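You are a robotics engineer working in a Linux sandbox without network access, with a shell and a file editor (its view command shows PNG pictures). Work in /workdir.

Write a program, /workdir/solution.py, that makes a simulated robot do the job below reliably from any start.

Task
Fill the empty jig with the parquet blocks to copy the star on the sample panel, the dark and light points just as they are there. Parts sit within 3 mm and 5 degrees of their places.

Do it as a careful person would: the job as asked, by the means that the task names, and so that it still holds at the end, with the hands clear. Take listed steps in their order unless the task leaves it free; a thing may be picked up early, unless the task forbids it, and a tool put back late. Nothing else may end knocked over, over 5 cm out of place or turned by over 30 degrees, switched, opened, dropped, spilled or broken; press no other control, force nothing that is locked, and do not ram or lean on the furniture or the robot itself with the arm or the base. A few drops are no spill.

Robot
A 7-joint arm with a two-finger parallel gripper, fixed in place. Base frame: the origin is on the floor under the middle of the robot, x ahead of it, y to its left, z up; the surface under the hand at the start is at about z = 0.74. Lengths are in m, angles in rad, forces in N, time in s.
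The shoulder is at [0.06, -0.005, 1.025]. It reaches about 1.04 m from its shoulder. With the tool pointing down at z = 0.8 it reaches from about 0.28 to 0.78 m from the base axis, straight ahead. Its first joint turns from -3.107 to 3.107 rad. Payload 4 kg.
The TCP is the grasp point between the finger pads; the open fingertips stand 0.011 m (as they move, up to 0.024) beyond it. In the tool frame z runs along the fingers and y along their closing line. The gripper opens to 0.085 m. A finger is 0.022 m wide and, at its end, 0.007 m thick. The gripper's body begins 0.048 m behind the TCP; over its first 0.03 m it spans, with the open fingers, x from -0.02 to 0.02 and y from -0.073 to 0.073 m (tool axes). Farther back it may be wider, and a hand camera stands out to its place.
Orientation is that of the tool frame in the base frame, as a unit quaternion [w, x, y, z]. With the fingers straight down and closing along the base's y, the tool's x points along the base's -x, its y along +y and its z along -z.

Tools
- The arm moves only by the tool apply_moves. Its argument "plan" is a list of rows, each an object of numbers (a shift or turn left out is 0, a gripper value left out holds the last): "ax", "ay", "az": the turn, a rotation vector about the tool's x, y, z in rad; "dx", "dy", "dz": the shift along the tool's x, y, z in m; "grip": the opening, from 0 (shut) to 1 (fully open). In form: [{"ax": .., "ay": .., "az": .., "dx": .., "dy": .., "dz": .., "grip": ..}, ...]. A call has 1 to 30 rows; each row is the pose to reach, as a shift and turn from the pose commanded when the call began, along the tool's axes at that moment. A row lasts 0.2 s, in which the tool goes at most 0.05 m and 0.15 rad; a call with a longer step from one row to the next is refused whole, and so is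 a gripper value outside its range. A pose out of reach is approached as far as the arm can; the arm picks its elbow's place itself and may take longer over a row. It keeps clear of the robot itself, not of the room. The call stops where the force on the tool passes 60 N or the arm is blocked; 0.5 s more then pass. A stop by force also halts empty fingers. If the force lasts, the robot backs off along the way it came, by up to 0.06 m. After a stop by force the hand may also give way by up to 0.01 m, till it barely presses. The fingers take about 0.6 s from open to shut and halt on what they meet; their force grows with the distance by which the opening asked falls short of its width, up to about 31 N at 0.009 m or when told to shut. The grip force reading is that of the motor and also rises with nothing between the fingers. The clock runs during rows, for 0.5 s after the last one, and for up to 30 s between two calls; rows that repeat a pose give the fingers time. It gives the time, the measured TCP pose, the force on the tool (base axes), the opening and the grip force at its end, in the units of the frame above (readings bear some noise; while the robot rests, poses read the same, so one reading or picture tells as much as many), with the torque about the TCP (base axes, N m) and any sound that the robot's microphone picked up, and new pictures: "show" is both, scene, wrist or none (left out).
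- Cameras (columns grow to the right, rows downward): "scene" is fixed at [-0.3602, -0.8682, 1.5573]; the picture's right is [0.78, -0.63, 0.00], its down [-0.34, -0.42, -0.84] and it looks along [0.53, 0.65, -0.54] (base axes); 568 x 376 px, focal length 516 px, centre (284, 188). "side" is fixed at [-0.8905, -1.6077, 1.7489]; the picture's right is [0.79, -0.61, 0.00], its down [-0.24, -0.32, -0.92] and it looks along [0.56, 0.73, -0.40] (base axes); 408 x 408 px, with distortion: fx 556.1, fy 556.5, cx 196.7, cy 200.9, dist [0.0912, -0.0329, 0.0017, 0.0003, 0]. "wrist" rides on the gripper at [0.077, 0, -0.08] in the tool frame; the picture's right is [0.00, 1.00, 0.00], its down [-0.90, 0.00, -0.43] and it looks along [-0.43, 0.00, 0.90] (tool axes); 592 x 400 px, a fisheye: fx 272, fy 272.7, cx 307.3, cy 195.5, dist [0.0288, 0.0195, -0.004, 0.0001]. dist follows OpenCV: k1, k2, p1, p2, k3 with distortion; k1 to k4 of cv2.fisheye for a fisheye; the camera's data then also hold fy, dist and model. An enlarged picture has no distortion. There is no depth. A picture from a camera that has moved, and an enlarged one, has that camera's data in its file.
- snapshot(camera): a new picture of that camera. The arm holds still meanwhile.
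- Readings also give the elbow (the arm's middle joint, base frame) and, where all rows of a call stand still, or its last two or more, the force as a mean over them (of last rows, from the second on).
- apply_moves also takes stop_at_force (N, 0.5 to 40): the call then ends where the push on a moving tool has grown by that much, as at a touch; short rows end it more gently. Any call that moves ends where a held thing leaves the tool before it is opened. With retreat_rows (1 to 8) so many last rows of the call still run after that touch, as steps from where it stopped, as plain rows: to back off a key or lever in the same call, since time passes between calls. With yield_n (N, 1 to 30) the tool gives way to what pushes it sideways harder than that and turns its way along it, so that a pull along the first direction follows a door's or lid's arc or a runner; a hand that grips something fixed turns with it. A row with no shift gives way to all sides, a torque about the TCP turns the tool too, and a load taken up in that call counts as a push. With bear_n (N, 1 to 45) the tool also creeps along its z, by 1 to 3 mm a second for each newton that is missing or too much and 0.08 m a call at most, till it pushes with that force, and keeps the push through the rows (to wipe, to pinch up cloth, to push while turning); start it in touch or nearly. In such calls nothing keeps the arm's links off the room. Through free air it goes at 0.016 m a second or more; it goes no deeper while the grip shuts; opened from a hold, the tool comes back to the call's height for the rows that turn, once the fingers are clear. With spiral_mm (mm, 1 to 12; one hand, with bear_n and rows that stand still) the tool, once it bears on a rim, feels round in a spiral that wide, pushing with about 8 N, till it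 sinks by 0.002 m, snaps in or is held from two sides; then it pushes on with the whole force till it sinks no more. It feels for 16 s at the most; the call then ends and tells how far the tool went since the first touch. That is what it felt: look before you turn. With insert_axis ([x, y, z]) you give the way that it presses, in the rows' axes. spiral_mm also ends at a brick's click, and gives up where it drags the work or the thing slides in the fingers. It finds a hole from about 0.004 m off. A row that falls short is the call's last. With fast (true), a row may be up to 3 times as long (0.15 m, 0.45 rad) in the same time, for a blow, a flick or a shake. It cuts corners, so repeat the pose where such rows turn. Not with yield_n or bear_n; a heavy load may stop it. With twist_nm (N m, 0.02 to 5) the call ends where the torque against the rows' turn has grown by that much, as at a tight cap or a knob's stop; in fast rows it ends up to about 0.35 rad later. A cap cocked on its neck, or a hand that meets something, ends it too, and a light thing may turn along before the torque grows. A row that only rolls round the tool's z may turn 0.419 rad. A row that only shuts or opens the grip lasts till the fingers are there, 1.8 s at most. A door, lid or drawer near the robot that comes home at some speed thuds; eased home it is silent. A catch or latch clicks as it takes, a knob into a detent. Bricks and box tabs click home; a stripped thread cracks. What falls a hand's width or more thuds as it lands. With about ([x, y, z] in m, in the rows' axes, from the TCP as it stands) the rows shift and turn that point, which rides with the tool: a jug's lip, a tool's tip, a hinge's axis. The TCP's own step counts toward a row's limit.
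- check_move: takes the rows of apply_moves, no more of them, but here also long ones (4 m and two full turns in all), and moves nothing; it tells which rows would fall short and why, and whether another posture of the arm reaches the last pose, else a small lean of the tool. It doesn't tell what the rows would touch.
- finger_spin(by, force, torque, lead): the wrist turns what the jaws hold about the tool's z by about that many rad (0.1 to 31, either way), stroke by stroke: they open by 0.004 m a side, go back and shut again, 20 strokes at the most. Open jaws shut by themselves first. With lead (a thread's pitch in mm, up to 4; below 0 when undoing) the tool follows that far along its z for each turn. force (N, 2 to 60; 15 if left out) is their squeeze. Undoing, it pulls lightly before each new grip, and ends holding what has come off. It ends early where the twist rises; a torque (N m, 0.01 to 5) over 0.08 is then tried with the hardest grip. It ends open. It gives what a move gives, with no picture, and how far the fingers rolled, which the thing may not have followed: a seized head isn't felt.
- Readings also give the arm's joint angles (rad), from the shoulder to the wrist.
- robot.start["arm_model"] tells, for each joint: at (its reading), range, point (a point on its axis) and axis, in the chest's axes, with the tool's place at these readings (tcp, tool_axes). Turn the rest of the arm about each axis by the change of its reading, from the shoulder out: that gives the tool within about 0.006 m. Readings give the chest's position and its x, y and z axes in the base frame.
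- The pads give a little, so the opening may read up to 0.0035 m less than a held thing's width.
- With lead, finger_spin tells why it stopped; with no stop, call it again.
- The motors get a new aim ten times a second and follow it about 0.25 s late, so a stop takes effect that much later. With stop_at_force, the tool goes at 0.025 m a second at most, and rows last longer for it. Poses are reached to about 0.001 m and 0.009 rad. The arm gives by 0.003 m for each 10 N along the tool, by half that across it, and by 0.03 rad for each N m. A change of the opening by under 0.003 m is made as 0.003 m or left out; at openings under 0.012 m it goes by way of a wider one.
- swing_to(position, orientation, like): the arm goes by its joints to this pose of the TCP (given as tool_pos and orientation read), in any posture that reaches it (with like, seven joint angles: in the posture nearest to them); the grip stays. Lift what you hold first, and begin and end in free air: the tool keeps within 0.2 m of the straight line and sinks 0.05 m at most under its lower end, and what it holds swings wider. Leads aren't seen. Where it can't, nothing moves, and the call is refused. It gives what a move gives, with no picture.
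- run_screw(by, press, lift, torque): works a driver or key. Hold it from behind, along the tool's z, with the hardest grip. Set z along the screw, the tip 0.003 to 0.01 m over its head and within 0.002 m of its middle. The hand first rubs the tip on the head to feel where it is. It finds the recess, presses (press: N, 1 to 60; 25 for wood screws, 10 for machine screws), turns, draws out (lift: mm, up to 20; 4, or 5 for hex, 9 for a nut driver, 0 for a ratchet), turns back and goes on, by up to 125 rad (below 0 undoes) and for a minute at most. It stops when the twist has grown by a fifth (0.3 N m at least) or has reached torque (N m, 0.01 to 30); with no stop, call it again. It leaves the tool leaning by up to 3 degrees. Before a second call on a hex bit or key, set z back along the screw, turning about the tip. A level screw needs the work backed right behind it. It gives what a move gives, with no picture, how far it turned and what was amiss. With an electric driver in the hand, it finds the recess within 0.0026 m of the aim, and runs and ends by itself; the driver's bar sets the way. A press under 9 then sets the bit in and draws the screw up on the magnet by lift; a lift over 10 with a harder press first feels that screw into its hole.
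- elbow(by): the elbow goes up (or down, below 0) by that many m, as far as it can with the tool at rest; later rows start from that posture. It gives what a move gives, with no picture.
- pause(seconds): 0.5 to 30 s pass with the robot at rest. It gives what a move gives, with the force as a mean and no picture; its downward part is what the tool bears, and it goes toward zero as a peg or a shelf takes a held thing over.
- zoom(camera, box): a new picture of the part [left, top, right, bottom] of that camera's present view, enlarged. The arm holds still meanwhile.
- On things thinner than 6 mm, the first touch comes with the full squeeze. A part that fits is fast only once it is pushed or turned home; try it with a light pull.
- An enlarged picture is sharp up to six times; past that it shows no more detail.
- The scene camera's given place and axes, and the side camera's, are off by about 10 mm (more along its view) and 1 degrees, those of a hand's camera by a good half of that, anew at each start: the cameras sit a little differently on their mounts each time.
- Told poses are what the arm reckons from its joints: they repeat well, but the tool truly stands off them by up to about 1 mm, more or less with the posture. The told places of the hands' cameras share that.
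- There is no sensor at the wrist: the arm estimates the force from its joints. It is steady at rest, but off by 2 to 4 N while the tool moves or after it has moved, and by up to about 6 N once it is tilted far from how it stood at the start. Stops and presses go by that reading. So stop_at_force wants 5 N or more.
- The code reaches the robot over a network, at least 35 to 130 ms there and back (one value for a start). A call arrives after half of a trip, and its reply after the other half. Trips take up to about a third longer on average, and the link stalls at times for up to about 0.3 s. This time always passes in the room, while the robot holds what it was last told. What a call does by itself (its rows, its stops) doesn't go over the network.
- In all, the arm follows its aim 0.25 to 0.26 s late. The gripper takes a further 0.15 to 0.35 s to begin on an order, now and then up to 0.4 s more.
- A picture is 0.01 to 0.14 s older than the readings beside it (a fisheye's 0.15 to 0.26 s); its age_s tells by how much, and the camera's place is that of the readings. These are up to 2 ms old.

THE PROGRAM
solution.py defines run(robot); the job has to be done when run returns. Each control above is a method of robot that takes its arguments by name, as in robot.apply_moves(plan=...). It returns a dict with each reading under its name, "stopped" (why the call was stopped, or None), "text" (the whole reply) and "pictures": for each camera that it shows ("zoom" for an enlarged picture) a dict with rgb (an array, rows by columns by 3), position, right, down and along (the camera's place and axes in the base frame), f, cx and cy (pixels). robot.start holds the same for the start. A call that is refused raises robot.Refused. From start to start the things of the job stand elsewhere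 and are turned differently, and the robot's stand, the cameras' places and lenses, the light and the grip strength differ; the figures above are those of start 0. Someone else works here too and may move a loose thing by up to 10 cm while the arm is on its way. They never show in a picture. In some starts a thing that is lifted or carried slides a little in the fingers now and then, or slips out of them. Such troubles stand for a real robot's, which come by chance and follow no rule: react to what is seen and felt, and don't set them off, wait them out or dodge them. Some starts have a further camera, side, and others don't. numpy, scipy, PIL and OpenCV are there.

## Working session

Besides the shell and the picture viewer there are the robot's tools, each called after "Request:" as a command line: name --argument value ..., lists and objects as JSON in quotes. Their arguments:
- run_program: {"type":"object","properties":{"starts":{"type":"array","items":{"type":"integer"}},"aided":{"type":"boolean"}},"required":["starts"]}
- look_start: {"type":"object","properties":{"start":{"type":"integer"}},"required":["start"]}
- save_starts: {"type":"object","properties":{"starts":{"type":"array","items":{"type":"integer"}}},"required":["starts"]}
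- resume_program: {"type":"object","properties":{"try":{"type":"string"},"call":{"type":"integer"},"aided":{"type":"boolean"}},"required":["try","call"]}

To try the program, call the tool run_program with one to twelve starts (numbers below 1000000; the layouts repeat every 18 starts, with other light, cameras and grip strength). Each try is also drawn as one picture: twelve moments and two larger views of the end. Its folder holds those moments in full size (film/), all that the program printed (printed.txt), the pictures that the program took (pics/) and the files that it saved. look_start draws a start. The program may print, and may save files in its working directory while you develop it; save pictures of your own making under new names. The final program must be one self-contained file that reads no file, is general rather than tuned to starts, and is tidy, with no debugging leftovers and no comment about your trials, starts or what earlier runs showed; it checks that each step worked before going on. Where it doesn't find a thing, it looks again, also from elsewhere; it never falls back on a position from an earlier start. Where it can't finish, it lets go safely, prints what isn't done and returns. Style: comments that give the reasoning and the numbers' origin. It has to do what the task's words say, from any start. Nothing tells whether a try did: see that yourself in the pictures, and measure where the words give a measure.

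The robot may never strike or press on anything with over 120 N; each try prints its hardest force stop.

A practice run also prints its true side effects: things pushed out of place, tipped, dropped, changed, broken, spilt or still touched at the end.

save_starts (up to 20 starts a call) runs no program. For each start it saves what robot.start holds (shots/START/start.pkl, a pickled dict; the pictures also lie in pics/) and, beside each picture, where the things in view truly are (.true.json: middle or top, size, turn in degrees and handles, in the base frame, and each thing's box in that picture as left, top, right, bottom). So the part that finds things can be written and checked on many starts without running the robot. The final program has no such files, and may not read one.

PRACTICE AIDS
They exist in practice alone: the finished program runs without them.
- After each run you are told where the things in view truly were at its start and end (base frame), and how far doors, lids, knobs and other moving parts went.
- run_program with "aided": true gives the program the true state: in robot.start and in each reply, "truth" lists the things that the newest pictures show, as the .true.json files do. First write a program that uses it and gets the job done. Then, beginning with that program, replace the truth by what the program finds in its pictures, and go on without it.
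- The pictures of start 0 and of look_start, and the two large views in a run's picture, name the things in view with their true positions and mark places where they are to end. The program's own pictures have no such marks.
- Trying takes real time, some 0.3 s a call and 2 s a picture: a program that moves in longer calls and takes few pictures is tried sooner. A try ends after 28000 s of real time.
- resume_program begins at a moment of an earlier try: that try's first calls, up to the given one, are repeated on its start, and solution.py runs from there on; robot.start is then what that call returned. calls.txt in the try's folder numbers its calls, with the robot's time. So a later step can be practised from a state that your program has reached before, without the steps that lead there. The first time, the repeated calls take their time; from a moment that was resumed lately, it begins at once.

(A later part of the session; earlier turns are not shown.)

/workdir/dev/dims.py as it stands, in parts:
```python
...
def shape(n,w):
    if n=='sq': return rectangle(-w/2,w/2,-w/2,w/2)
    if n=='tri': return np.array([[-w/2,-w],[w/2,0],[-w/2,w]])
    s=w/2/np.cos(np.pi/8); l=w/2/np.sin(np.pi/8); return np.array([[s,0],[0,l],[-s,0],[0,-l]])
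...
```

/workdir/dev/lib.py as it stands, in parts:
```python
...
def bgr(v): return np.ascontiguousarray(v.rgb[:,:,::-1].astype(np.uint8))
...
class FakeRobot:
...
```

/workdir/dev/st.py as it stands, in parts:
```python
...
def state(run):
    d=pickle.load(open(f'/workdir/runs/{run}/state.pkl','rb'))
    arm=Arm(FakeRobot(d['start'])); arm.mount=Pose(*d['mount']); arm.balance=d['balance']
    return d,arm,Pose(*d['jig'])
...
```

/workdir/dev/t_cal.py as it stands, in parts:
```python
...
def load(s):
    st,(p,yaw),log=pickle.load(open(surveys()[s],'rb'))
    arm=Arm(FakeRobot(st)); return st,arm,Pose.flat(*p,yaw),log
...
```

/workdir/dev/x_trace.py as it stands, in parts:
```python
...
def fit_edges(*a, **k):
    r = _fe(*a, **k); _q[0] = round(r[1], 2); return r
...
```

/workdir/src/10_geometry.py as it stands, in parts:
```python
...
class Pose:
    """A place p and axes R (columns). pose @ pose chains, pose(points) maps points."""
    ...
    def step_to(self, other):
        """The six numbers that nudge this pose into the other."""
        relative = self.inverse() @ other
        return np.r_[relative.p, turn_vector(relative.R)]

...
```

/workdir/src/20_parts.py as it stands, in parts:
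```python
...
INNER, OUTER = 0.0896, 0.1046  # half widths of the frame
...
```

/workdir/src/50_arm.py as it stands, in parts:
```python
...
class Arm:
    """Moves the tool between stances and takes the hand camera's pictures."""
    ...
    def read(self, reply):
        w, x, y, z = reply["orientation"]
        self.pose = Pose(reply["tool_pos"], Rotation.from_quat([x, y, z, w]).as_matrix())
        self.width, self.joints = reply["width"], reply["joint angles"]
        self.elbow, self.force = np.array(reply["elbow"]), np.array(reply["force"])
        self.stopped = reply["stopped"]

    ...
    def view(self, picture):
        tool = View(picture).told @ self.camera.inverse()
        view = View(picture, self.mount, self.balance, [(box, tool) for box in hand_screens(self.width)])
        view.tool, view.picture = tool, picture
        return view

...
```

```bash
cd /workdir && cat src/70_job.py; cat dev/x_exp1.py dev/x_trace.py dev/st.py dev/lib.py
```

```text
# ---------------------------------------------------------------- the job

# The parts leave 1.2 mm between them if the outer ones lie 0.3 mm from the frame and the
# diamonds' middles 48.9 mm from the centre; no part is then over 1.3 mm from its place.
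LAYOUT = star_places(0.04886, INNER - 0.0003)
TOUCH = 6.0  # N: the least push that the force reading tells from its own errors


def fit_block(view, block, axes, spread, screens=()):
    """Fits a block to a picture, with the spread given along other axes than its own."""
    frame = Pose(block.pose.p, axes)
    inner = frame.inverse() @ block.pose

    def edges_of(eye, pixel):
        return [(inner(a), inner(b)) for a, b in block.shape.prism.edges_seen(inner.inverse()(eye), pixel)]

    frame, quality = fit_edges(view, edges_of, frame, spread, screens)
    return Block(block.kind, frame @ inner), quality


class Slot:
    """A place in the jig. Poses are in the jig's frame; `laid` is the block's, once it is in."""

    def __init__(self, kind, place, aim):
        self.kind, self.laid = kind, None
        self.place, self.aim = (pose.at_height(LAID_Z - FRAME_Z) for pose in (place, aim))
        self.shape, self.is_point = SHAPES[kind], kind in ("dark", "light")

    def error(self):
        """How far the block lies from its place: metres in plan, metres up, radians."""
        offset = self.laid.p - self.place.p
        return np.hypot(*offset[:2]), offset[2], abs(wrap(self.laid.yaw - self.place.yaw, self.shape.period))


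class Job:
    def __init__(self, robot):
        self.robot, self.arm = robot, Arm(robot)
        self.room = Room(self.arm)
        self.slots, self.loose = [], []
        self.held = None  # the block in the hand, with its pose in the tool's frame
        self.misses = []  # stances of grasps that went wrong

    # ------------------------------------------------------------ moving and looking

    def laid_blocks(self, jig=None):
        return [Block(slot.kind, (jig or self.room.jig) @ slot.laid) for slot in self.slots if slot.laid]

    def go(self, goal, width=None):
        """Travels to the goal; the fingers narrow on the way, and widen only there."""
        arm = self.arm
        arm.tidy_posture()
        narrow = width if width and width < arm.width else None
        way = self.room.route(arm.stance, goal, narrow or arm.width, self.held, [])
        if way is None:
            raise Trouble("no free way for the hand")
        if not arm.move(*way, width=narrow, settle=2):
            raise Trouble(f"a move was stopped: {arm.stopped}")
        if width and not narrow:
            arm.grip(width)

    def look_at(self, target, distance, yaw, points=None):
        """A picture of the target from a free stance as near the yaw as can be."""
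        stances = self.arm.viewpoints(target, distance, yaw)
        free = self.room.clearance(stances, FULL_OPEN, [self.room.cover]) > 2 * TRAVEL_GAP
        if not free.any():
            raise Trouble("no stance from which to look")
        self.go(stances[free][0], FULL_OPEN)
        return self.arm.look(points)

    # ------------------------------------------------------------ the survey

    def find_jig(self):
        """The jig's rough pose, from the first pictures or else from looks to either side."""
        arm, pictures = self.arm, self.robot.start["pictures"]
        views = [arm.view(pictures["wrist"]), View(pictures["scene"])]
        found = [find_jig(view, arm.pose.p, 0.5) for view in views]
        for angle in (0.0, 0.5, -0.5, 1.0):
            if max(score for score, _ in found) > 0.15:
                break
            target = (arm.shoulder + 0.45 * heading(angle)) * (1, 1, 0) + UP * BENCH_Z
            found.append(find_jig(self.look_at(target, 0.42, angle), target, 0.4))
        score, jig = max(found, key=lambda match: match[0])
        if score < 0.1:
            raise Trouble("the jig was not found")
        return jig

    def survey(self):
        """Measures the camera, the jig, the bench and the easel, and reads the sample."""
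        arm, room = self.arm, self.room
        jig = self.find_jig()
        bearing = arm.bearing(jig.p)
        yaws = sorted(bearing + wrap(jig.yaw + k * np.pi / 2 - bearing) for k in range(4))
        views = [self.look_at(jig.p, 0.38, yaw) for yaw in (yaws if arm.joints[6] < 0 else yaws[::-1])]
        arm.mount, jig = calibrate(views, jig)
        floor = np.mean([view.colour_at(jig(JIG_BOX.top * 0.5 - UP * 0.01)) for view in views], 0)
        arm.balance = floor.mean() / floor  # the jig's floor is a neutral grey
        views = [arm.view(view.picture) for view in views]

        easel, points = self.read_sample(views, jig)
        # The star is copied as one sees it who faces the sample: its top is the jig's far side.
        jig = min((jig @ quarter for quarter in QUARTERS), key=lambda pose: abs(wrap(pose.yaw - easel.yaw)))
        room.furnish(jig, find_bench(views, jig))
        room.add_easel(easel)
        kinds = [kind for kind, _ in PATTERN[:8]] + points
        self.slots = [Slot(kind, place, aim) for kind, (_, place), (_, aim) in zip(kinds, PATTERN, LAYOUT)]
        self.search(views)

    def read_sample(self, views, jig):
        """The easel's pose and its star's points, read in an enlarged picture."""
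        arm = self.arm
        for angle in (None, 0.0, -0.8, 0.8):
            if angle is not None:
                yaw = arm.bearing(jig.p) + angle
                views = [self.look_at(jig.p + 0.12 * heading(yaw), 0.42, yaw + np.pi / 2)]
            easel, quality = max((find_easel(view, jig.p) for view in views), key=lambda fit: fit[1])
            if quality < 0.85:
                continue
            star = easel @ PANEL
            # From over the jig, the star is in plain view beside the fingers.
            for yaw in sorted(easel.yaw + np.array([1, -1]) * np.pi / 2, key=lambda yaw: abs(wrap(yaw - arm.stance[3]))):
                view = self.look_at((jig.p + easel.p) / 2, 0.41, yaw)
                panel, quality = fit_edges(view, star_edges, star, (0.006, 0.006, 0.006, 0.04, 0.02, 0.04), spacing=0.003)
                points = read_points(view, panel)
                if quality > 0.85 and points:
                    return easel, points
        raise Trouble("the sample could not be read")

    def search(self, views=(), turn_by=0.0):
        """Lists the loose blocks afresh, from pictures of the bench on either side of the jig."""
        jig, views = self.room.jig, list(views)
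        for side in (1, -1) if jig.inverse()(self.arm.pose.p)[1] > 0 else (-1, 1):
            for x, yaw in ((-0.04, side * np.pi / 2), (0.14, -side * np.pi / 2)):
                views.append(self.look_at(jig((x, side * 0.29, 0)), 0.33, jig.yaw + yaw + turn_by))
        self.loose = self.detect(views, Grid(jig.p, 0.6, 0.0025, jig.yaw))

    def detect(self, views, grid):
        room = self.room

        def plausible(block):
            middle = block.pose.p - UP * THICKNESS / 2
            return (room.inset(middle) > -0.03 and gaps(middle[None], 0, [room.easel, (JIG_BOX, room.jig)]) > 0.008)

        return find_blocks(views, grid, [room.easel], plausible)

    def look_around(self, point):
        """Brings the list of loose blocks up to date round a point; gives those seen now."""
        found = self.detect([self.arm.look()], Grid(point, 0.16, 0.002))
        self.loose = found + [block for block in self.loose if np.linalg.norm(block.pose.p - point) > 0.02
                              and all(np.linalg.norm(block.pose.p - other.pose.p) > 0.032 for other in found)]
        return found

    # ------------------------------------------------------------ taking a block

    def placings(self, slot, in_hand):
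        """The turns of the slot's aim in which the hand can lay a block so held, best first."""
        options = []
        for angle in np.arange(0, 6, slot.shape.period):
            stance = self.arm.stance_for(self.room.jig @ slot.aim @ Pose.flat(0, 0, 0, angle) @ in_hand.inverse())
            if self.room.clearance([stance, raised(stance, 0.04)], FULL_OPEN, []).min() > TRAVEL_GAP:
                # From outside, the camera has the nearest batten of the frame right below it.
                options.append((-heading(stance[3]) @ self.room.jig.R @ slot.aim.p, angle))
        return [angle for _, angle in sorted(options)]

    def best_grasp(self, block, slots, upright):
        """A free grasp that has not failed before and, if it is upright, a slot that it suits."""
        slots = sorted((slot for slot in slots if slot.kind == block.kind),
                       key=lambda slot: np.linalg.norm(self.room.jig(slot.aim.p) - block.pose.p))
        for grasp in free_grasps(self.room, block, upright, self.loose + self.laid_blocks()):
            if any(np.abs((grasp.stance - miss) * (1, 1, 1, 0.1, 0.1, 0.1)).max() < 0.01 for miss in self.misses):
                continue
            in_hand = pose_of(grasp.stance).inverse() @ block.pose
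            slot = next((slot for slot in slots if self.placings(slot, in_hand)), None) if upright else None
            if slot or not upright:
                return block, grasp, slot
        return None

    def choose(self, slots):
        """The next block, grasp and slot: one to lay, else one to fetch, else one that is in the way."""
        wanted = [block for block in self.loose if any(slot.kind == block.kind for slot in slots)]
        wanted.sort(key=lambda block: np.linalg.norm(block.pose.p - self.arm.pose.p))
        crowding = [other for block in wanted for other in self.loose
                    if 0 < np.linalg.norm(other.pose.p - block.pose.p) < 0.11]
        for blocks, upright in ((wanted, True), (wanted, False), (crowding, False)):
            for block in blocks:
                choice = self.best_grasp(block, slots, upright)
                if choice:
                    return choice
        return None

    def approach(self, slots):
        """Brings the open hand over a block that a picture from there has just confirmed."""
        for _ in range(8):
            choice = self.choose(slots)
            if not choice:
                return None
            block, grasp, _ = choice
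            self.go(raised(grasp.stance, LIFT), grasp.opening)
            for seen in self.look_around(block.pose.p):
                if seen.kind == block.kind and np.linalg.norm(seen.pose.p - block.pose.p) < 0.02:
                    choice = grasp.upright and self.best_grasp(seen, slots, True) or self.best_grasp(seen, slots, False)
                    if choice:
                        way = raised(choice[1].stance, LIFT) - self.arm.stance
                        if np.linalg.norm(way[:3]) < 0.03 and np.linalg.norm(way[3:]) < 0.45:
                            return choice
        raise Trouble("no block stayed in reach")

    def take(self, block, grasp):
        arm = self.arm
        self.go(raised(grasp.stance, LIFT), grasp.opening if abs(grasp.opening - arm.width) > 0.003 else None)
        near = raised(grasp.stance, 0.026)
        arm.move(near, settle=1)
        arm.settle(near, (0, 0, fingertip(grasp.width)), 0.0008)
        reached = arm.move(grasp.stance, step=0.005, settle=1, stop_at_force=TOUCH + 2 * (not grasp.upright))
        if reached:
            arm.grip(max(0.0, grasp.width - 0.012))
        if not reached or not -0.005 < arm.width - grasp.width < (0.003 if grasp.upright else 0.016):
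            self.misses.append(grasp.stance)
            raise Trouble(f"the fingers did not close on the {block.kind} block")
        self.loose.remove(block)
        self.held = Block(block.kind, arm.pose.inverse() @ block.pose)
        if not arm.move(raised(grasp.stance, LIFT), step=0.02):
            raise Trouble(f"lifting was stopped: {arm.stopped}")

    def release(self):
        """Opens just enough and rises clear."""
        arm = self.arm
        arm.send([arm.aim] * 3, arm.width + 0.009)
        self.held = None
        arm.move(raised(arm.stance, 0.045), step=0.02)

    def park(self):
        """Sets the held block down on a free spot where the upright hand can take it."""
        arm, room, held = self.arm, self.room, self.held
        spots = Grid(room.jig.p, 0.45, 0.02, room.jig.yaw).at(BENCH_Z + 0.011).reshape(-1, 3)
        things = [block.solid for block in self.loose] + [(JIG_BOX, room.jig)]
        space = np.minimum(gaps(spots[:, None], 0, things), gaps(spots[:, None] + UP * [[0], [0.1]], 0.06, room.tall))
        space = np.minimum(space, room.inset(spots))
        radius = np.linalg.norm((spots - arm.shoulder)[:, :2], axis=1)
        cost = np.linalg.norm(spots - arm.pose.p, axis=1) + 8 * (0.075 - space).clip(0)
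        cost[(space < 0.052) | (radius < 0.32) | (radius > 0.66)] = np.inf
        yaw_now = (arm.pose @ held.pose).yaw
        for spot in spots[np.argsort(cost)[:np.isfinite(cost).sum()]]:
            for angle in sorted(np.arange(-7, 8) * 0.4, key=abs):
                block = Block(held.kind, Pose.flat(*spot[:2], BENCH_Z + THICKNESS + 0.001, yaw_now + angle))
                stance = arm.stance_for(block.pose @ held.pose.inverse())
                if (room.clearance(stance, arm.width + 0.012, things)[0] > 0.005
                        and room.clearance(raised(stance, LIFT), arm.width, [room.cover], held)[0] > 0.008):
                    self.go(raised(stance, LIFT))
                    arm.move(raised(stance, 0.018))
                    arm.move(stance, step=0.005, settle=1, stop_at_force=TOUCH + 2)
                    self.release()
                    self.loose.append(block)
                    return
        raise Trouble("no free spot on the bench")

    # ------------------------------------------------------------ laying it

    def measure_held(self, screens=()):
        """Measures anew how the block sits in the hand. False if it cannot be made out."""
        block = Block(self.held.kind, self.arm.pose @ self.held.pose)
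        view = self.arm.look(block.corners)
        block = Block(block.kind, view.tool @ self.held.pose)
        # Between the pads it can slide and pitch, but hardly move otherwise.
        for slide, pitch, enough in ((0.003, 0.05, 0.85), (0.012, 0.35, 0.7)):
            seen, quality = fit_block(view, block, view.tool.R, (slide, 0.0025, slide, 0.03, pitch, 0.04), screens)
            if quality > enough:
                self.held = Block(block.kind, view.tool.inverse() @ seen.pose)
                return True
        return False

    def measure_jig(self, view):
        """The jig as a picture has it. This takes out the error of the arm's readings at that stance."""
        blocks = self.laid_blocks() + self.loose + ([Block(self.held.kind, view.tool @ self.held.pose)] if self.held else [])
        screens = [(block.shape.prism, block.pose) for block in blocks if np.linalg.norm(block.pose.p - self.room.jig.p) < 0.2]
        jig, quality = fit_edges(view, jig_edges, self.room.jig, (0.003, 0.003, 0.002, 0.005, 0.005, 0.012), screens, 0.002)
        if quality < 0.5:
            raise Trouble("the jig's frame could not be made out")
        return jig

    def middle_of_hole(self, slot):
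        """The pose that keeps a diamond farthest from its neighbours as they truly lie."""
        others = [(other.shape.prism, other.laid or other.aim) for other in self.slots if other is not slot]
        top = slot.shape.prism.top - UP * THICKNESS / 2
        rim = np.vstack([np.linspace(a, b, 6)[1:-1:3] for a, b in zip(top, np.roll(top, -1, 0)) if np.linalg.norm(b - a) > 0.01])

        def pinches(x):
            gap = gaps((slot.aim @ Pose.flat(x[0], x[1], 0, x[2]))(rim)[:, None], 0, others)
            return np.r_[(0.002 - gap).clip(0), 0.3 * x * (1, 1, 0.03)] * 1e3

        x = least_squares(pinches, np.zeros(3), x_scale=(1e-3, 1e-3, 0.03)).x
        return slot.aim @ Pose.flat(x[0], x[1], 0, x[2])

    def resting_stance(self, place):
        """The stance that holds the block just over its place, with the fingers clear above the others."""
        stance = self.arm.stance_for(place @ self.held.pose.inverse())
        balls = finger_balls(self.arm.width)
        lowest = (pose_of(stance)(balls[:, :3])[:, 2] - balls[:, 3]).min()
        level = place.p[2] - (0 if self.held.kind in ("dark", "light") else LAID_Z - FRAME_Z)
        return raised(stance, max(0.001, level + 0.0012 - lowest))

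    def lay(self, slot):
        """Lays the held block in the slot. False, with the block still held, if it sits badly."""
        arm = self.arm
        aim = self.middle_of_hole(slot) if slot.is_point else slot.aim
        angles = self.placings(slot, self.held.pose)
        if not angles:
            return False
        aim = aim @ Pose.flat(0, 0, 0, angles[0])
        # The outer parts come in 1.5 mm wide of the frame and are then slid up to it.
        entry = aim if slot.is_point else aim.shifted(-0.0015 * np.sign(aim.p.round(3)) * (1, 1, 0))
        middle = self.held.pose((0, 0, -THICKNESS / 2))
        for _ in range(3):
            self.go(arm.stance_for((self.room.jig @ entry).shifted(UP * (THICKNESS + 0.013)) @ self.held.pose.inverse()))
            jig = self.measure_jig(arm.look())
            if not self.measure_held() or self.held.pose.tilt > 0.12:
                return False
            down = self.resting_stance(jig @ entry)
            if (pose_of(down) @ self.held.pose).p[2] - (jig @ entry).p[2] > 0.012:
                return False
            over = arm.stance_for((jig @ entry).shifted(UP * (THICKNESS + 0.0025)) @ self.held.pose.inverse())
            if not arm.move(over, step=0.01, settle=1):
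                raise Trouble(f"a move was stopped: {arm.stopped}")
            arm.settle(over, middle, 0.0003)
            drift = arm.stance - over
            if arm.move(down + drift * (1, 1, 0, 1, 0, 0), step=0.004, settle=1, stop_at_force=TOUCH):
                break
            if not arm.move(raised(arm.stance, 0.03), step=0.01) or arm.width < 0.03:
                raise Trouble("the block was lost over the jig")
        else:
            return False
        arm.settle(self.resting_stance(jig @ aim), middle, 0.00025)
        slot.laid = (jig.inverse() @ arm.pose @ self.held.pose).at_height(slot.aim.p[2])
        self.release()
        return True

    def inspect(self):
        """Measures all laid blocks in an enlarged picture from above the jig."""
        arm, jig = self.arm, self.room.jig
        yaw = jig.yaw + np.pi / 2 * round((arm.stance[3] - jig.yaw) / (np.pi / 2))
        view = self.look_at(jig.p, 0.27, yaw, jig(JIG_BOX.top * 1.05))
        jig = self.measure_jig(view)
        for slot in self.slots:
            if slot.laid:
                screens = [(other.shape.prism, jig @ other.laid) for other in self.slots if other.laid and other is not slot]
                prior = jig @ Pose.flat(*slot.laid.p[:2], slot.aim.p[2], slot.laid.yaw)
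                pose, slot.quality = fit_edges(view, slot.shape.prism.edges_seen, prior, (0.002, 0.002, 0, 0, 0, 0.04), screens)
                slot.laid = jig.inverse() @ pose

    # ------------------------------------------------------------ the whole

    def fill(self):
        """Lays the outer parts, which the frame steadies, and then the points between them."""
        searches = 0
        for _ in range(60):
            empty = [slot for slot in self.slots if not slot.laid]
            if not empty:
                return
            slots = [slot for slot in empty if not slot.is_point] or empty
            choice = self.approach(slots)
            if not choice:
                searches += 1
                if searches > 3:
                    raise Trouble("no further block was found that the hand can take")
                self.search(turn_by=0.7 * searches)
                continue
            block, grasp, slot = choice
            self.take(block, grasp)
            if slot and self.lay(slot):
                self.inspect()
            else:
                self.park()


def run(robot):
    job = Job(robot)
    job.survey()
    job.fill()
import pickle
def run(robot):
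    job=Job(robot); arm=job.arm; jig=job.find_jig(); log=[]
    rnd=np.random.default_rng(1)
    def rec(tag,zoom):
        v=arm.look(jig(np.array([[0.06,0.06,0],[0.115,0.115,0],[0.06,0.115,0],[0.115,0.06,0]]))) if zoom else arm.look()
        log.append((tag,v.picture,(arm.aim.p,arm.aim.R),(arm.pose.p,arm.pose.R),(cmd.p,cmd.R),arm.joints))
    def raw(step,n=2):
        nonlocal cmd
        rows=[dict(zip(("dx","dy","dz","ax","ay","az"),map(float,np.array(step)*min(1,(k+1)/max(1,n-1))))) for k in range(n)]
        arm.read(robot.apply_moves(plan=rows)); cmd=cmd.nudged(np.array(step,float)); arm.aim=cmd
    arm.move(np.r_[jig.p[:2],1.03,-1.57,0,0],settle=1)
    for yaw,n in ((-1.57,10),(0.0,10)):
        arm.move(np.r_[jig((0.06,0.06,0))[:2],0.83,yaw,0,0],settle=2); cmd=arm.aim
        rec('start',False); rec('start',True)
        for k in range(n):
            raw(np.r_[rnd.normal(0,0.0004,2),0,0,0,0]); rec('small',True)
        for dz in (0.012,0.012,0.012,-0.012,-0.012,-0.012):
            raw((0,0,dz,0,0,0),4); rec('vert',True); rec('vert',False)
    pickle.dump((robot.start,(jig.p,jig.yaw),log),open('exp.pkl','wb'))


# ---- development trace
import time as _time, pickle as _pickle, traceback as _tb, builtins as _b
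np.set_printoptions(precision=2, suppress=True, linewidth=200)
_log = open('trace.txt', 'w'); _calls = [0]; _pics = []; _J = []
def _p(*a): print(f'[{_calls[0]}|p{len(_pics)}]', *a, file=_log, flush=True)
def _mm(pose, ref=None):
    if ref is not None: pose = ref.inverse() @ pose
    return f'{pose.p*1e3} y{np.degrees(pose.yaw):.2f} t{np.degrees(pose.tilt):.2f}'
class _Robot:
    def __init__(s, r): s._r = r; s.start = r.start
    def __getattr__(s, n):
        f = getattr(s._r, n)
        if not callable(f) or n == 'Refused': return f
        def g(**k):
            rep = f(**k); _calls[0] += 1
            if n in ('snapshot', 'zoom'): _pics.append(list(rep['pictures'].values())[0])
            elif n != 'apply_moves': _p(n, k, np.array(rep.get('joint angles', [])))
            if rep.get('stopped'): _p('STOPPED', rep['stopped'], 'at', np.array(rep['tool_pos'])*1e3, 'F', rep['force'], 'w', rep['width'])
            if 'sound' in rep['text'].lower() or 'heard' in rep['text'].lower(): _p('SOUND', [l for l in rep['text'].split('\n') if 'sound' in l.lower() or 'heard' in l.lower()])
            return rep
        return g
def _wrap(cls, name, before=None, after=None):
    f = getattr(cls, name, None)
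    if f is None: return
    def g(self, *a, **k):
        if before: _p(name, '>', before(self, *a, **k))
        try: r = f(self, *a, **k)
        except Trouble as e:
            _p(name, 'TROUBLE', e); raise
        if after: _p(name, '<', after(self, r, *a, **k))
        return r
    setattr(cls, name, g)
_q = [0]
_fe = fit_edges
def fit_edges(*a, **k):
    r = _fe(*a, **k); _q[0] = round(r[1], 2); return r
def _bl(j, b): return f"{b.kind}@{j.room.jig.inverse()(b.pose.p)[:2]*1e3}{getattr(b,'score','')}"
_wrap(Job, 'survey', after=lambda j, r: f"jig {_mm(j.room.jig)} mount {Pose().step_to(j.arm.mount)*1e3} easel {_mm(j.room.easel[1]@EASEL_FRAME.inverse(), j.room.jig)} {[s.kind[0] for s in j.slots[8:]]} {np.array(j.room.bounds)}")
_wrap(Job, 'search', after=lambda j, r, *a, **k: f"{len(j.loose)} {sorted(b.kind[0] for b in j.loose)} worst {[_bl(j,b) for b in j.loose[-2:]]}")
_wrap(Job, 'look_around', after=lambda j, r, p: f"{[(_bl(j,b), round(1e3*np.linalg.norm(b.pose.p-p),1)) for b in r if np.linalg.norm(b.pose.p-p)<0.03]} +{len(r)} n={len(j.loose)}")
_wrap(Job, 'take', before=lambda j, b, g: f"{_bl(j,b)} c{g.cost:.2f} up{g.upright} st{g.stance} open{g.opening*1e3:.0f}", after=lambda j, r, b, g: f"w{j.arm.width*1e3:.1f} held {_mm(j.held.pose)}")
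_wrap(Job, 'park', after=lambda j, r: _bl(j, j.loose[-1]))
_wrap(Job, 'measure_held', after=lambda j, r, *a: f"{r} q{_q[0]} {_mm(j.held.pose)} w{j.arm.width*1e3:.1f}")
_wrap(Job, 'measure_jig', after=lambda j, r, v: f"q{_q[0]} {j.room.jig.step_to(r)*1e3}")
_wrap(Job, 'lay', before=lambda j, s: f"slot {j.slots.index(s)} {s.kind}", after=lambda j, r, s: f"{r} " + (f"{(s.laid.p-s.aim.p)*1e3} {np.degrees(wrap(s.laid.yaw-s.aim.yaw,s.shape.period)):.2f}" if s.laid else ''))
_wrap(Job, 'inspect', after=lambda j, r, *a: ' '.join(f"{i}:({(s.laid.p-s.aim.p)[0]*1e3:.1f},{(s.laid.p-s.aim.p)[1]*1e3:.1f},{np.degrees(wrap(s.laid.yaw-s.aim.yaw,s.shape.period)):.1f},q{getattr(s,'quality',0):.1f})" for i, s in enumerate(j.slots) if s.laid))
_wrap(Job, 'go')
_wrap(Arm, 'settle', after=lambda a, r, g, p, t: f"{r} miss {(pose_of(g)(p)-a.pose(p))*1e3} F{a.force}")
_init = Job.__init__
def _ji(self, r): _init(self, r); _J.append(self)
Job.__init__ = _ji
_run = run
def run(robot):
    t = _time.time()
    try: _run(_Robot(robot))
    except Exception:
        _p(_tb.format_exc()); print(_tb.format_exc()[-700:])
    j = _J[0]
    _pickle.dump(dict(pics=_pics, mount=(j.arm.mount.p, j.arm.mount.R), balance=j.arm.balance, jig=j.room.jig and (j.room.jig.p, j.room.jig.R), start=robot.start,
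                      slots=[(s.kind, s.laid and (s.laid.p, s.laid.R)) for s in j.slots]), open('state.pkl', 'wb'))
    print('laid', sum(bool(s.laid) for s in j.slots), 'calls', _calls[0], 'pics', len(_pics), 'secs', round(_time.time() - t))
exec(open('/workdir/dev/lib.py').read())
np.set_printoptions(precision=2,suppress=True,linewidth=200)
def state(run):
    d=pickle.load(open(f'/workdir/runs/{run}/state.pkl','rb'))
    arm=Arm(FakeRobot(d['start'])); arm.mount=Pose(*d['mount']); arm.balance=d['balance']
    return d,arm,Pose(*d['jig'])
def big(v,sc): return cv2.resize(bgr(v),None,fx=sc,fy=sc,interpolation=cv2.INTER_CUBIC)
import glob,pickle,sys,json,time
sys.path.insert(0,'/workdir/dev'); from mont import mont
for f in sorted(glob.glob('/workdir/src/*.py')): exec(compile(open(f).read(),f,'exec'))
def truth(s):
    th={}
    for f in glob.glob(f'/workdir/shots/{s%18}/pics/*.true.json'):
        for t in json.load(open(f))['things']: th[(t['name'],tuple(t['centre']))]=t
    out=[]
    for t in th.values():
        k={'oak square':'square','oak triangle':'triangle','walnut diamond':'dark','maple diamond':'light'}[t['name']]
        out.append((k,Pose.flat(*t['centre'][:2],0.762,np.radians(t['yaw']+(90 if k in('dark','light') else 0)))))
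    return out
def bgr(v): return np.ascontiguousarray(v.rgb[:,:,::-1].astype(np.uint8))
def draw(im,v,prism,pose,col=(0,255,0),tops=False):
    for a,b in prism.edges_seen(pose.inverse()(v.pose.p),tops):
        u=v.project(pose(np.linspace(a,b,8)))
        if np.abs(u).max()<3000: cv2.polylines(im,[(u*16).round().astype(np.int32)],False,col,1,cv2.LINE_AA,4)
def surveys():
    out={}
    for f in glob.glob('/workdir/runs/00[678]_start*/survey.pkl'):
        s=int(f.split('start')[1].split('/')[0]); out[s]=f
    return dict(sorted(out.items()))
class FakeRobot:
    def __init__(s,start): s.start=start
def draw(im,v,prism,pose,col=(0,255,0),sc=1,feet=True):
    ed=prism.edges_seen(pose.inverse()(v.pose.p),1e-9) if feet else list(zip(prism.top,np.roll(prism.top,-1,0)))
    draw_edges(im,v,ed,pose,col,sc)
def draw_edges(im,v,ed,pose,col=(0,255,0),sc=1):
    for a,b in ed:
        u=(v.project(pose(np.linspace(a,b,8)))+0.5)*sc-0.5
        if np.abs(u).max()<3000*sc: cv2.polylines(im,[(u*16).round().astype(np.int32)],False,col,1,cv2.LINE_AA,4)
```

```bash
cd /workdir && cat > dev/t_exp.py <<'E'
exec(open('/workdir/dev/st.py').read())
start,(jp,jy),log=pickle.load(open('/workdir/runs/010_start0/exp.pkl','rb'))
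d,arm0,jig=state('009_start0')
arm=Arm(FakeRobot(start)); arm.mount=arm0.mount; arm.balance=arm0.balance
print(jig.p,np.degrees(jig.yaw))
ims=[]
for i,(tag,pic,aim,rd,cmd,q) in enumerate(log):
    v=arm.view(pic); rd=Pose(*rd); cmd=Pose(*cmd)
    zoom='dist' not in pic or pic.get('dist') is None
    fit,ql=fit_edges(v,jig_edges,jig,(0.003,0.003,0.0,0,0,0.0),(),0.001)
    c=fit((INNER,INNER,0))
    # true tool = told tool + (true jig - seen jig)
    true=v.tool.p+(jig((INNER,INNER,0))-c)
    print(i,tag,'Z' if zoom else 'F',f'q{ql:.2f}','pic-read',(v.tool.p-rd.p)*1e3,'read-cmd',(rd.p-cmd.p)*1e3, cmd.step_to(rd)[3:]*1e3,'seen',(c-jig((INNER,INNER,0)))[:2]*1e3,'true-cmd',(true-cmd.p)[:2]*1e3)
    if i in (0,1): ims.append(bgr(v))
cv2.imwrite('/workdir/tmp.png',np.hstack([cv2.resize(i,(int(i.shape[1]*400/i.shape[0]),400)) for i in ims]))
E
python dev/t_exp.py
```

```text
[0.46 0.01 0.76] -0.928824854607454
0 start F q0.71 pic-read [ 0.36 -0.07 -0.37] read-cmd [-0.16  0.   -0.32] [-2.26 -0.   -1.63] seen [-1.7   1.64] true-cmd [ 1.9 -1.7]
1 start Z q0.63 pic-read [ 0.26 -0.06 -0.37] read-cmd [-0.16  0.   -0.32] [-2.26 -0.   -1.63] seen [-1.77  1.79] true-cmd [ 1.87 -1.85]
2 small Z q0.61 pic-read [ 0.4  -0.06 -0.47] read-cmd [ 0.17  0.14 -0.12] [ 0.57  0.   -1.63] seen [-1.73  1.55] true-cmd [ 2.3  -1.47]
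3 small Z q0.85 pic-read [ 0.46 -0.05 -0.45] read-cmd [ 0.35  0.27 -0.12] [-2.26 -0.   -1.63] seen [-1.77  1.92] true-cmd [ 2.57 -1.69]
4 small Z q0.62 pic-read [ 0.47 -0.04 -0.45] read-cmd [0.53 0.63 0.08] [ 0.57  0.   -1.63] seen [-1.86  1.67] true-cmd [ 2.86 -1.09]
5 small Z q0.61 pic-read [ 0.47 -0.04 -0.45] read-cmd [ 0.76  0.42 -0.02] [ 0.57  0.   -1.63] seen [-1.86  1.64] true-cmd [ 3.08 -1.27]
6 small Z q0.64 pic-read [ 0.28  0.06 -0.44] read-cmd [ 0.48 -0.24  0.08] [ 0.57  0.   -1.63] seen [-1.74  1.85] true-cmd [ 2.49 -2.02]
7 small Z q0.61 pic-read [ 0.36 -0.04 -0.45] read-cmd [ 0.69 -0.12 -0.02] [ 0.57  0.   -1.63] seen [-1.69  1.63] true-cmd [ 2.74 -1.8 ]
8 small Z q0.62 pic-read [ 0.26 -0.04 -0.45] read-cmd [ 0.63 -0.42 -0.02] [ 0.57  0.   -1.63] seen [-1.79  1.64] true-cmd [ 2.67 -2.11]
9 small Z q0.65 pic-read [ 0.5   0.24 -0.37] read-cmd [ 0.37  0.59 -0.12] [ 0.57  0.   -1.63] seen [-1.85  1.61] true-cmd [ 2.72 -0.79]
10 small Z q0.57 pic-read [ 0.5   0.15 -0.36] read-cmd [ 0.25  0.6  -0.12] [ 0.57  0.   -1.63] seen [-1.86  1.63] true-cmd [ 2.62 -0.88]
11 small Z q0.62 pic-read [ 0.5   0.15 -0.36] read-cmd [ 0.15  0.29 -0.12] [ 0.57  0.   -1.63] seen [-1.85  1.63] true-cmd [ 2.5  -1.19]
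12 vert Z q0.77 pic-read [ 0.44  0.34 -0.27] read-cmd [0.96 0.19 0.48] [-2.26 -0.   -1.63] seen [-1.69  2.14] true-cmd [ 3.09 -1.61]
13 vert F q0.69 pic-read [ 0.46  0.34 -0.27] read-cmd [0.96 0.19 0.48] [-2.26 -0.   -1.63] seen [-1.59  2.05] true-cmd [ 3.01 -1.52]
14 vert Z q0.88 pic-read [ 0.35  0.25 -0.56] read-cmd [ 0.76 -0.01  0.28] [-2.26 -0.   -1.63] seen [-1.65  2.29] true-cmd [ 2.76 -2.05]
15 vert F q0.72 pic-read [ 0.25  0.25 -0.66] read-cmd [ 0.76 -0.01  0.28] [-2.26 -0.   -1.63] seen [-1.79  2.1 ] true-cmd [ 2.8  -1.86]
16 vert Z q0.80 pic-read [ 0.63  0.05 -0.25] read-cmd [ 0.57  0.09 -0.32] [-2.26 -0.   -1.63] seen [-1.8   2.32] true-cmd [ 2.99 -2.18]
17 vert F q0.69 pic-read [ 0.63  0.04 -0.26] read-cmd [ 0.57  0.09 -0.32] [-2.26 -0.   -1.63] seen [-1.7  2.3] true-cmd [ 2.9  -2.16]
18 vert Z q0.86 pic-read [ 0.66  0.15 -0.36] read-cmd [ 0.26 -0.11  0.28] [ 0.57  0.   -1.63] seen [-1.94  1.97] true-cmd [ 2.87 -1.93]
19 vert F q0.70 pic-read [ 0.66  0.05 -0.36] read-cmd [ 0.26 -0.11  0.28] [ 0.57  0.   -1.63] seen [-1.83  1.88] true-cmd [ 2.75 -1.94]
20 vert Z q0.65 pic-read [ 0.5   0.04 -0.16] read-cmd [0.66 0.09 0.38] [ 0.57  0.   -1.63] seen [-1.87  1.99] true-cmd [ 3.03 -1.86]
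21 vert F q0.68 pic-read [ 0.49  0.04 -0.26] read-cmd [0.66 0.09 0.38] [ 0.57  0.   -1.63] seen [-1.87  1.97] true-cmd [ 3.02 -1.84]
22 vert Z q0.63 pic-read [ 0.47  0.25 -0.26] read-cmd [ 0.35 -0.11  0.18] [ 0.57  0.   -1.63] seen [-1.78  1.48] true-cmd [ 2.6  -1.34]
23 vert F q0.73 pic-read [ 0.47  0.25 -0.26] read-cmd [ 0.35 -0.11  0.18] [ 0.57  0.   -1.63] seen [-1.78  1.56] true-cmd [ 2.6  -1.42]
24 start F q0.74 pic-read [ 0.5   0.81 -0.19] read-cmd [0.24 0.08 0.16] [0.  1.6 0. ] seen [-1.93  0.42] true-cmd [2.67 0.46]
25 start Z q0.64 pic-read [ 0.51  0.82 -0.1 ] read-cmd [0.24 0.08 0.16] [0.  1.6 0. ] seen [-2.06  0.41] true-cmd [2.81 0.48]
26 small Z q0.68 pic-read [ 0.51  0.75 -0.2 ] read-cmd [0.24 0.07 0.26] [-0.   1.6  2. ] seen [-2.18  0.33] true-cmd [2.93 0.48]
27 small Z q0.61 pic-read [ 0.68  1.02 -0.17] read-cmd [ 0.32 -0.33  0.16] [-0.   1.6  2. ] seen [-2.22  0.51] true-cmd [3.22 0.19]
28 small Z q0.62 pic-read [ 0.51  0.83 -0.59] read-cmd [0.1  0.02 0.16] [0.  1.6 0. ] seen [-2.3   0.44] true-cmd [2.91 0.41]
29 small Z q0.65 pic-read [ 0.59  0.94 -0.58] read-cmd [ 0.17 -0.25  0.16] [-0.   1.6  2. ] seen [-2.27  0.5 ] true-cmd [3.04 0.2 ]
30 small Z q0.63 pic-read [ 0.59  0.94 -0.58] read-cmd [ 0.09 -0.17  0.16] [-0.   1.6  2. ] seen [-2.28  0.51] true-cmd [2.96 0.27]
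31 small Z q0.55 pic-read [ 0.31  0.64 -0.5 ] read-cmd [ 0.14  0.29 -0.04] [-0.   1.6  2. ] seen [-2.29  0.25] true-cmd [2.74 0.68]
32 small Z q0.63 pic-read [ 0.31  0.75 -0.6 ] read-cmd [0.19 0.51 0.06] [-0.   1.6  2. ] seen [-2.49  1.26] true-cmd [ 2.99 -0.01]
33 small Z q0.65 pic-read [ 0.41  0.62 -0.7 ] read-cmd [-0.07  0.87  0.16] [-0.   1.6  2. ] seen [-2.31  0.3 ] true-cmd [2.66 1.2 ]
34 small Z q0.59 pic-read [ 0.3   0.72 -0.69] read-cmd [0.14 0.21 0.16] [-0.   1.6  2. ] seen [-2.42  0.4 ] true-cmd [2.86 0.54]
35 small Z q0.64 pic-read [ 0.4   0.62 -0.69] read-cmd [0.07 0.26 0.16] [-0.   1.6  2. ] seen [-2.32  0.32] true-cmd [2.8  0.56]
36 vert Z q0.68 pic-read [ 0.48  0.66 -0.47] read-cmd [0.37 0.26 0.06] [-0.   1.6  2. ] seen [-2.26  0.38] true-cmd [3.11 0.54]
37 vert F q0.76 pic-read [ 0.48  0.66 -0.47] read-cmd [0.37 0.26 0.06] [-0.   1.6  2. ] seen [-2.13  0.37] true-cmd [2.98 0.55]
38 vert Z q0.74 pic-read [ 0.29  0.45 -0.38] read-cmd [ 0.36  0.26 -0.34] [-0.   1.6  2. ] seen [-2.35  0.44] true-cmd [3.   0.27]
39 vert F q0.78 pic-read [ 0.3   0.45 -0.39] read-cmd [ 0.36  0.26 -0.34] [-0.   1.6  2. ] seen [-2.22  0.39] true-cmd [2.88 0.32]
40 vert Z q0.88 pic-read [ 0.49  0.93 -0.37] read-cmd [ 0.06  0.06 -0.14] [-0.   1.6  2. ] seen [-2.27  0.86] true-cmd [2.81 0.13]
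41 vert F q0.81 pic-read [ 0.49  0.94 -0.38] read-cmd [ 0.06  0.06 -0.14] [-0.   1.6  2. ] seen [-2.17  0.81] true-cmd [2.72 0.18]
42 vert Z q0.71 pic-read [ 0.37  0.47 -0.25] read-cmd [0.26 0.46 0.16] [-0.   1.6  2. ] seen [-2.36  0.26] true-cmd [2.99 0.67]
43 vert F q0.79 pic-read [ 0.36  0.47 -0.24] read-cmd [0.26 0.46 0.16] [-0.   1.6  2. ] seen [-2.23  0.23] true-cmd [2.84 0.69]
44 vert Z q0.67 pic-read [ 0.46  0.84 -0.54] read-cmd [ 0.17 -0.04 -0.04] [-0.   1.6  2. ] seen [-2.28  0.38] true-cmd [2.9  0.41]
45 vert F q0.76 pic-read [ 0.45  0.84 -0.53] read-cmd [ 0.17 -0.04 -0.04] [-0.   1.6  2. ] seen [-2.08  0.35] true-cmd [2.7  0.44]
46 vert Z q0.56 pic-read [ 0.35  0.56 -0.43] read-cmd [0.27 0.26 0.16] [-0.   1.6  2. ] seen [-2.35  0.21] true-cmd [2.97 0.6 ]
47 vert F q0.74 pic-read [ 0.34  0.56 -0.52] read-cmd [0.27 0.26 0.16] [-0.   1.6  2. ] seen [-2.14  0.15] true-cmd [2.74 0.66]
```

```bash
cd /workdir && ls -la --time-style=full-iso runs/00[678]_*/survey.pkl | awk '{print $7,$9}'; sed -n 1,75p runs/009_start0/calls.txt | cut -c1-150
```

```text
23:41:09.772359130 runs/006_start20/survey.pkl
23:41:08.452359189 runs/006_start26/survey.pkl
23:43:05.249752788 runs/007_start1/survey.pkl
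23:43:16.000353461 runs/007_start10/survey.pkl
23:43:59.608351503 runs/007_start11/survey.pkl
23:44:29.256350171 runs/007_start12/survey.pkl
23:44:26.896350277 runs/007_start13/survey.pkl
23:43:13.624353568 runs/007_start2/survey.pkl
23:43:52.960351801 runs/007_start3/survey.pkl
23:44:28.176350220 runs/007_start4/survey.pkl
23:44:33.724349971 runs/007_start5/survey.pkl
23:43:07.588353839 runs/007_start6/survey.pkl
23:44:08.604351099 runs/007_start7/survey.pkl
23:44:00.532351461 runs/007_start9/survey.pkl
23:46:57.816343500 runs/008_start14/survey.pkl
23:46:55.036343625 runs/008_start15/survey.pkl
23:46:42.664344180 runs/008_start16/survey.pkl
23:47:25.736342246 runs/008_start17/survey.pkl
23:46:48.964343897 runs/008_start18/survey.pkl
1 4.5 s apply_moves
2 4.6 s snapshot
3 7.3 s apply_moves
4 7.4 s snapshot
5 10.8 s apply_moves
6 10.8 s snapshot
7 14.2 s apply_moves
8 14.2 s snapshot
9 21.2 s apply_moves
10 21.2 s snapshot
11 24.5 s apply_moves
12 24.5 s snapshot
13 29.3 s apply_moves
14 30.6 s apply_moves
15 30.7 s snapshot
16 34.8 s apply_moves
17 34.9 s snapshot
18 39.6 s apply_moves
19 41.0 s apply_moves
20 41.0 s snapshot
21 52.4 s apply_moves
22 52.5 s snapshot
23 54.0 s apply_moves
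24 54.9 s apply_moves
25 56.8 s apply_moves
26 58.0 s apply_moves
27 59.1 s apply_moves
28 63.9 s apply_moves
29 65.2 s apply_moves
30 65.3 s snapshot
31 65.5 s zoom
32 66.9 s apply_moves
33 67.8 s apply_moves
34 68.8 s apply_moves
35 69.7 s apply_moves
36 70.7 s apply_moves
37 71.6 s apply_moves
38 72.5 s apply_moves
39 74.5 s apply_moves
40 75.4 s apply_moves
41 76.4 s apply_moves
42 77.3 s apply_moves
43 78.2 s apply_moves
44 79.2 s apply_moves
45 80.1 s apply_moves
46 81.1 s apply_moves
47 83.0 s apply_moves
48 84.2 s apply_moves
49 85.5 s elbow
50 87.3 s apply_moves
51 88.6 s apply_moves
52 88.7 s zoom
53 91.3 s apply_moves
54 91.6 s snapshot
55 93.5 s apply_moves
56 94.4 s apply_moves
57 96.3 s apply_moves
58 97.5 s apply_moves
59 98.6 s apply_moves
60 100.8 s apply_moves
61 100.8 s snapshot
62 101.0 s zoom
63 103.0 s apply_moves
64 103.7 s apply_moves
65 105.2 s apply_moves
66 106.8 s apply_moves
67 107.9 s apply_moves
68 109.1 s apply_moves
69 110.2 s apply_moves
70 110.2 s snapshot
71 112.6 s apply_moves
72 113.5 s apply_moves
73 115.5 s apply_moves
74 116.6 s apply_moves
75 117.7 s apply_moves
```

```bash
cd /workdir && cut -c1-260 runs/009_start0/trace.txt | head -40
```

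```text
[20|p9] search < 16 ['d', 'd', 'd', 'd', 'l', 'l', 'l', 'l', 's', 's', 's', 's', 't', 't', 't', 't'] worst ['dark@[-22.48 183.77](0.74, 0.87)', 'triangle@[ 95.81 129.62](0.78, 0.69)']
[20|p9] survey < jig [463.59   9.73 762.  ] y-0.93 t0.00 mount [ 6.73  1.73  1.76 -7.27  5.58  0.69] easel [240.41  26.12 -22.  ] y-4.64 t0.00 ['d', 'd', 'd', 'd', 'l', 'l', 'l', 'l'] [0.49 0.43 0.22 0.52]
[22|p10] look_around < [('triangle@[  59.56 -350.69](0.97, 1.0)', np.float64(1.9))] +1 n=16
[22|p10] take > triangle@[  59.56 -350.69](0.97, 1.0) c0.00 upTrue st[ 0.52 -0.34  0.78  1.58  0.   -0.  ] open52
[24|p10] settle < True miss [-0.48 -0.05  0.08] F[-0.5  2.1 -0.5]
[27|p10] take < w35.6 held [ 0.12 -0.39 15.8 ] y-90.08 t0.16
[27|p10] lay > slot 4 triangle
[30|p11] measure_jig < q0.95 [-1.44  1.09  1.27  1.25  0.46  1.03]
[31|p12] measure_held < True q0.8 [-0.89  1.3  14.41] y-88.37 t0.92 w35.6
[38|p12] settle < True miss [ 0.22 -0.34 -0.24] F[-0.7  0.8  0.3]
[46|p12] settle < True miss [0.72 0.06 0.26] F[-6.1  0.5  1.3]
[48|p12] lay < True [-0.65 -0.08  0.  ] 0.05
[49|p12] elbow {'by': 0.3} [ 0.3   0.66  0.43  1.71 -0.33  0.84 -1.29]
[52|p13] measure_jig < q0.88 [-1.27 -0.27  0.85  2.16 -1.05  0.82]
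[52|p13] inspect < 4:(-0.0,-0.5,-0.1,q1.0)
[54|p14] look_around < [('square@[  87.69 -165.95](0.94, 0.97)', np.float64(3.2))] +2 n=15
[54|p14] take > square@[  87.69 -165.95](0.94, 0.97) c0.00 upTrue st[ 0.55 -0.16  0.78 -0.88  0.   -0.  ] open67
[56|p14] settle < True miss [-0.1   0.02  0.07] F[-0.8  2.   0.5]
[59|p14] take < w51.6 held [-0.14  0.42 14.2 ] y-90.00 t0.16
[59|p14] lay > slot 3 square
[61|p15] measure_jig < q0.95 [-0.57  1.46  1.3   4.27  2.13  1.01]
[62|p16] measure_held < False q0.52 [-0.14  0.42 14.2 ] y-90.00 t0.16 w51.6
[62|p16] lay < False 
[67|p16] park < square@[  80. -180.]
[70|p17] look_around < [('square@[  80.12 -179.42](1.0, 1.0)', np.float64(1.2))] +2 n=15
[70|p17] take > square@[  80.12 -179.42](1.0, 1.0) c0.00 upTrue st[ 0.54 -0.17  0.78 -1.6   0.   -0.  ] open67
[72|p17] settle < True miss [ 0.54  0.14 -0.33] F[-1.1  1.8 -0.5]
[75|p17] take < w51.6 held [ 0.05 -0.43 13.7 ] y-90.06 t0.16
[75|p17] lay > slot 3 square
[77|p18] measure_jig < q0.97 [-0.44  0.67  1.54  2.66  1.1   0.39]
[78|p19] measure_held < True q0.9 [ 0.1   1.22 12.18] y-89.72 t0.40 w51.6
[80|p19] settle < True miss [ 0.03 -0.22 -0.22] F[-0.6  0.9  0.7]
[85|p19] settle < True miss [ 0.25 -0.09 -0.12] F[-3.8  1.6 -0.1]
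[87|p19] lay < True [-0.19  0.08  0.  ] -0.06
[90|p20] measure_jig < q0.92 [-0.39 -0.97  0.19  3.3  -0.4   0.86]
[90|p20] inspect < 3:(0.0,1.5,-0.1,q1.0) 4:(0.2,0.1,-0.1,q1.0)
[92|p21] look_around < [('triangle@[ 171.64 -165.93](0.91, 1.0)', np.float64(0.7))] +2 n=14
[92|p21] take > triangle@[ 171.64 -165.93](0.91, 1.0) c0.00 upTrue st[ 0.63 -0.16  0.78  1.37  0.   -0.  ] open52
[94|p21] settle < True miss [-0.18  0.3  -0.42] F[-1.5  1.8  0.3]
[97|p21] take < w35.6 held [-0.15 -0.15 16.1 ] y-89.88 t0.16
```

```bash
cd /workdir && cut -c1-200 runs/009_start0/trace.txt | grep -E "measure_held|take <|lay <|inspect" | cut -c1-190 | sed -n 8,60p; python - <<'E'
import pickle
d=pickle.load(open('/workdir/runs/009_start0/state.pkl','rb'))
p=d['pics'][11]; print({k:(v if k!='rgb' else v.shape) for k,v in p.items()})
p=d['pics'][12]; print({k:(v if k!='rgb' else v.shape) for k,v in p.items()})
E
```

```text
[75|p17] take < w51.6 held [ 0.05 -0.43 13.7 ] y-90.06 t0.16
[78|p19] measure_held < True q0.9 [ 0.1   1.22 12.18] y-89.72 t0.40 w51.6
[87|p19] lay < True [-0.19  0.08  0.  ] -0.06
[90|p20] inspect < 3:(0.0,1.5,-0.1,q1.0) 4:(0.2,0.1,-0.1,q1.0)
[97|p21] take < w35.6 held [-0.15 -0.15 16.1 ] y-89.88 t0.16
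[100|p23] measure_held < True q0.9 [-1.39  1.42 15.49] y-88.85 t0.41 w35.6
[118|p23] lay < True [ 0.36 -0.8   0.  ] 0.13
[121|p24] inspect < 3:(-0.1,1.5,-0.1,q1.0) 4:(0.1,-0.1,0.2,q1.0) 5:(1.1,-0.1,-0.2,q1.0)
[129|p25] take < w35.6 held [-0.   -0.49 16.1 ] y-90.06 t0.11
[132|p27] measure_held < True q0.9 [-0.37  1.24 14.43] y-88.92 t0.36 w35.6
[146|p27] lay < True [-0.28 -0.22  0.  ] 0.06
[149|p28] inspect < 3:(-0.2,1.6,-0.3,q1.0) 4:(-0.0,-0.4,-0.1,q1.0) 5:(0.4,0.1,-0.2,q1.0) 6:(0.0,1.0,0.1,q1.0)
[159|p30] take < w51.6 held [-0.02  0.22 13.5 ] y-89.69 t0.11
[162|p32] measure_held < True q0.86 [ 0.    1.1  12.01] y-89.18 t0.51 w51.6
[180|p32] lay < True [-0.39 -0.45  0.  ] -0.08
[183|p33] inspect < 0:(0.1,-0.0,0.1,q1.0) 3:(0.0,1.5,-0.1,q1.0) 4:(0.2,0.2,-0.1,q1.0) 5:(1.1,-0.1,-0.1,q1.0) 6:(0.4,0.8,0.3,q1.0)
[190|p34] take < w51.2 held [ 0.61  0.48 13.9 ] y-89.94 t0.11
[193|p36] measure_held < True q0.91 [ 0.74  1.06 12.48] y-89.14 t0.46 w51.2
[203|p36] lay < True [-0.16 -0.34  0.  ] -0.05
[206|p37] inspect < 0:(0.0,0.2,-0.1,q1.0) 1:(-0.0,0.1,0.2,q1.0) 3:(-0.2,1.6,-0.3,q1.0) 4:(0.0,-0.3,-0.1,q1.0) 5:(0.4,0.2,-0.1,q1.0) 6:(-0.1,1.1,0.1,q1.0)
[213|p38] take < w49.6 held [  8.98 -12.22  11.77] y44.90 t0.11
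[226|p39] take < w35.6 held [-0.04  0.52 15.  ] y90.06 t0.11
[229|p41] measure_held < True q1.0 [-0.25  1.   13.77] y90.10 t1.14 w35.6
[239|p41] lay < True [0.23 0.17 0.  ] -0.05
[242|p42] inspect < 0:(0.0,-0.0,0.1,q1.0) 1:(0.2,-0.1,-0.0,q1.0) 3:(-0.1,1.4,-0.2,q1.0) 4:(0.1,-0.0,0.1,q1.0) 5:(1.1,-0.1,-0.1,q1.0) 6:(0.3,0.7,0.2,q1.0) 7:(1.4,1.3,-0.1,q1.0)
[249|p43] take < w51.6 held [ 0.52  0.24 11.4 ] y-89.77 t8.46
[264|p44] take < w42.0 held [-0.44  0.06 13.4 ] y-90.02 t0.26
{'position': array([ 0.5322, -0.0683,  0.9047]), 'right': array([-9.999e-01,  1.450e-02,  1.000e-04]), 'down': array([0.0132, 0.9014, 0.4329]), 'along': array([ 0.0061,  0.4328, -0.9015]), 'f': 941.4, 'cx': 384.8, 'cy': 155.1, 'age_s': 0.18, 'rgb': (592, 592, 3)}
{'position': array([ 0.4634, -0.0435,  1.0271]), 'right': array([-0.9998,  0.0206,  0.0017]), 'down': array([0.0194, 0.9024, 0.4305]), 'along': array([ 0.0073,  0.4305, -0.9026]), 'f': 516.4, 'cx': 322.9, 'cy': 490.5, 'age_s': 0.202, 'rgb': (592, 592, 3)}
```

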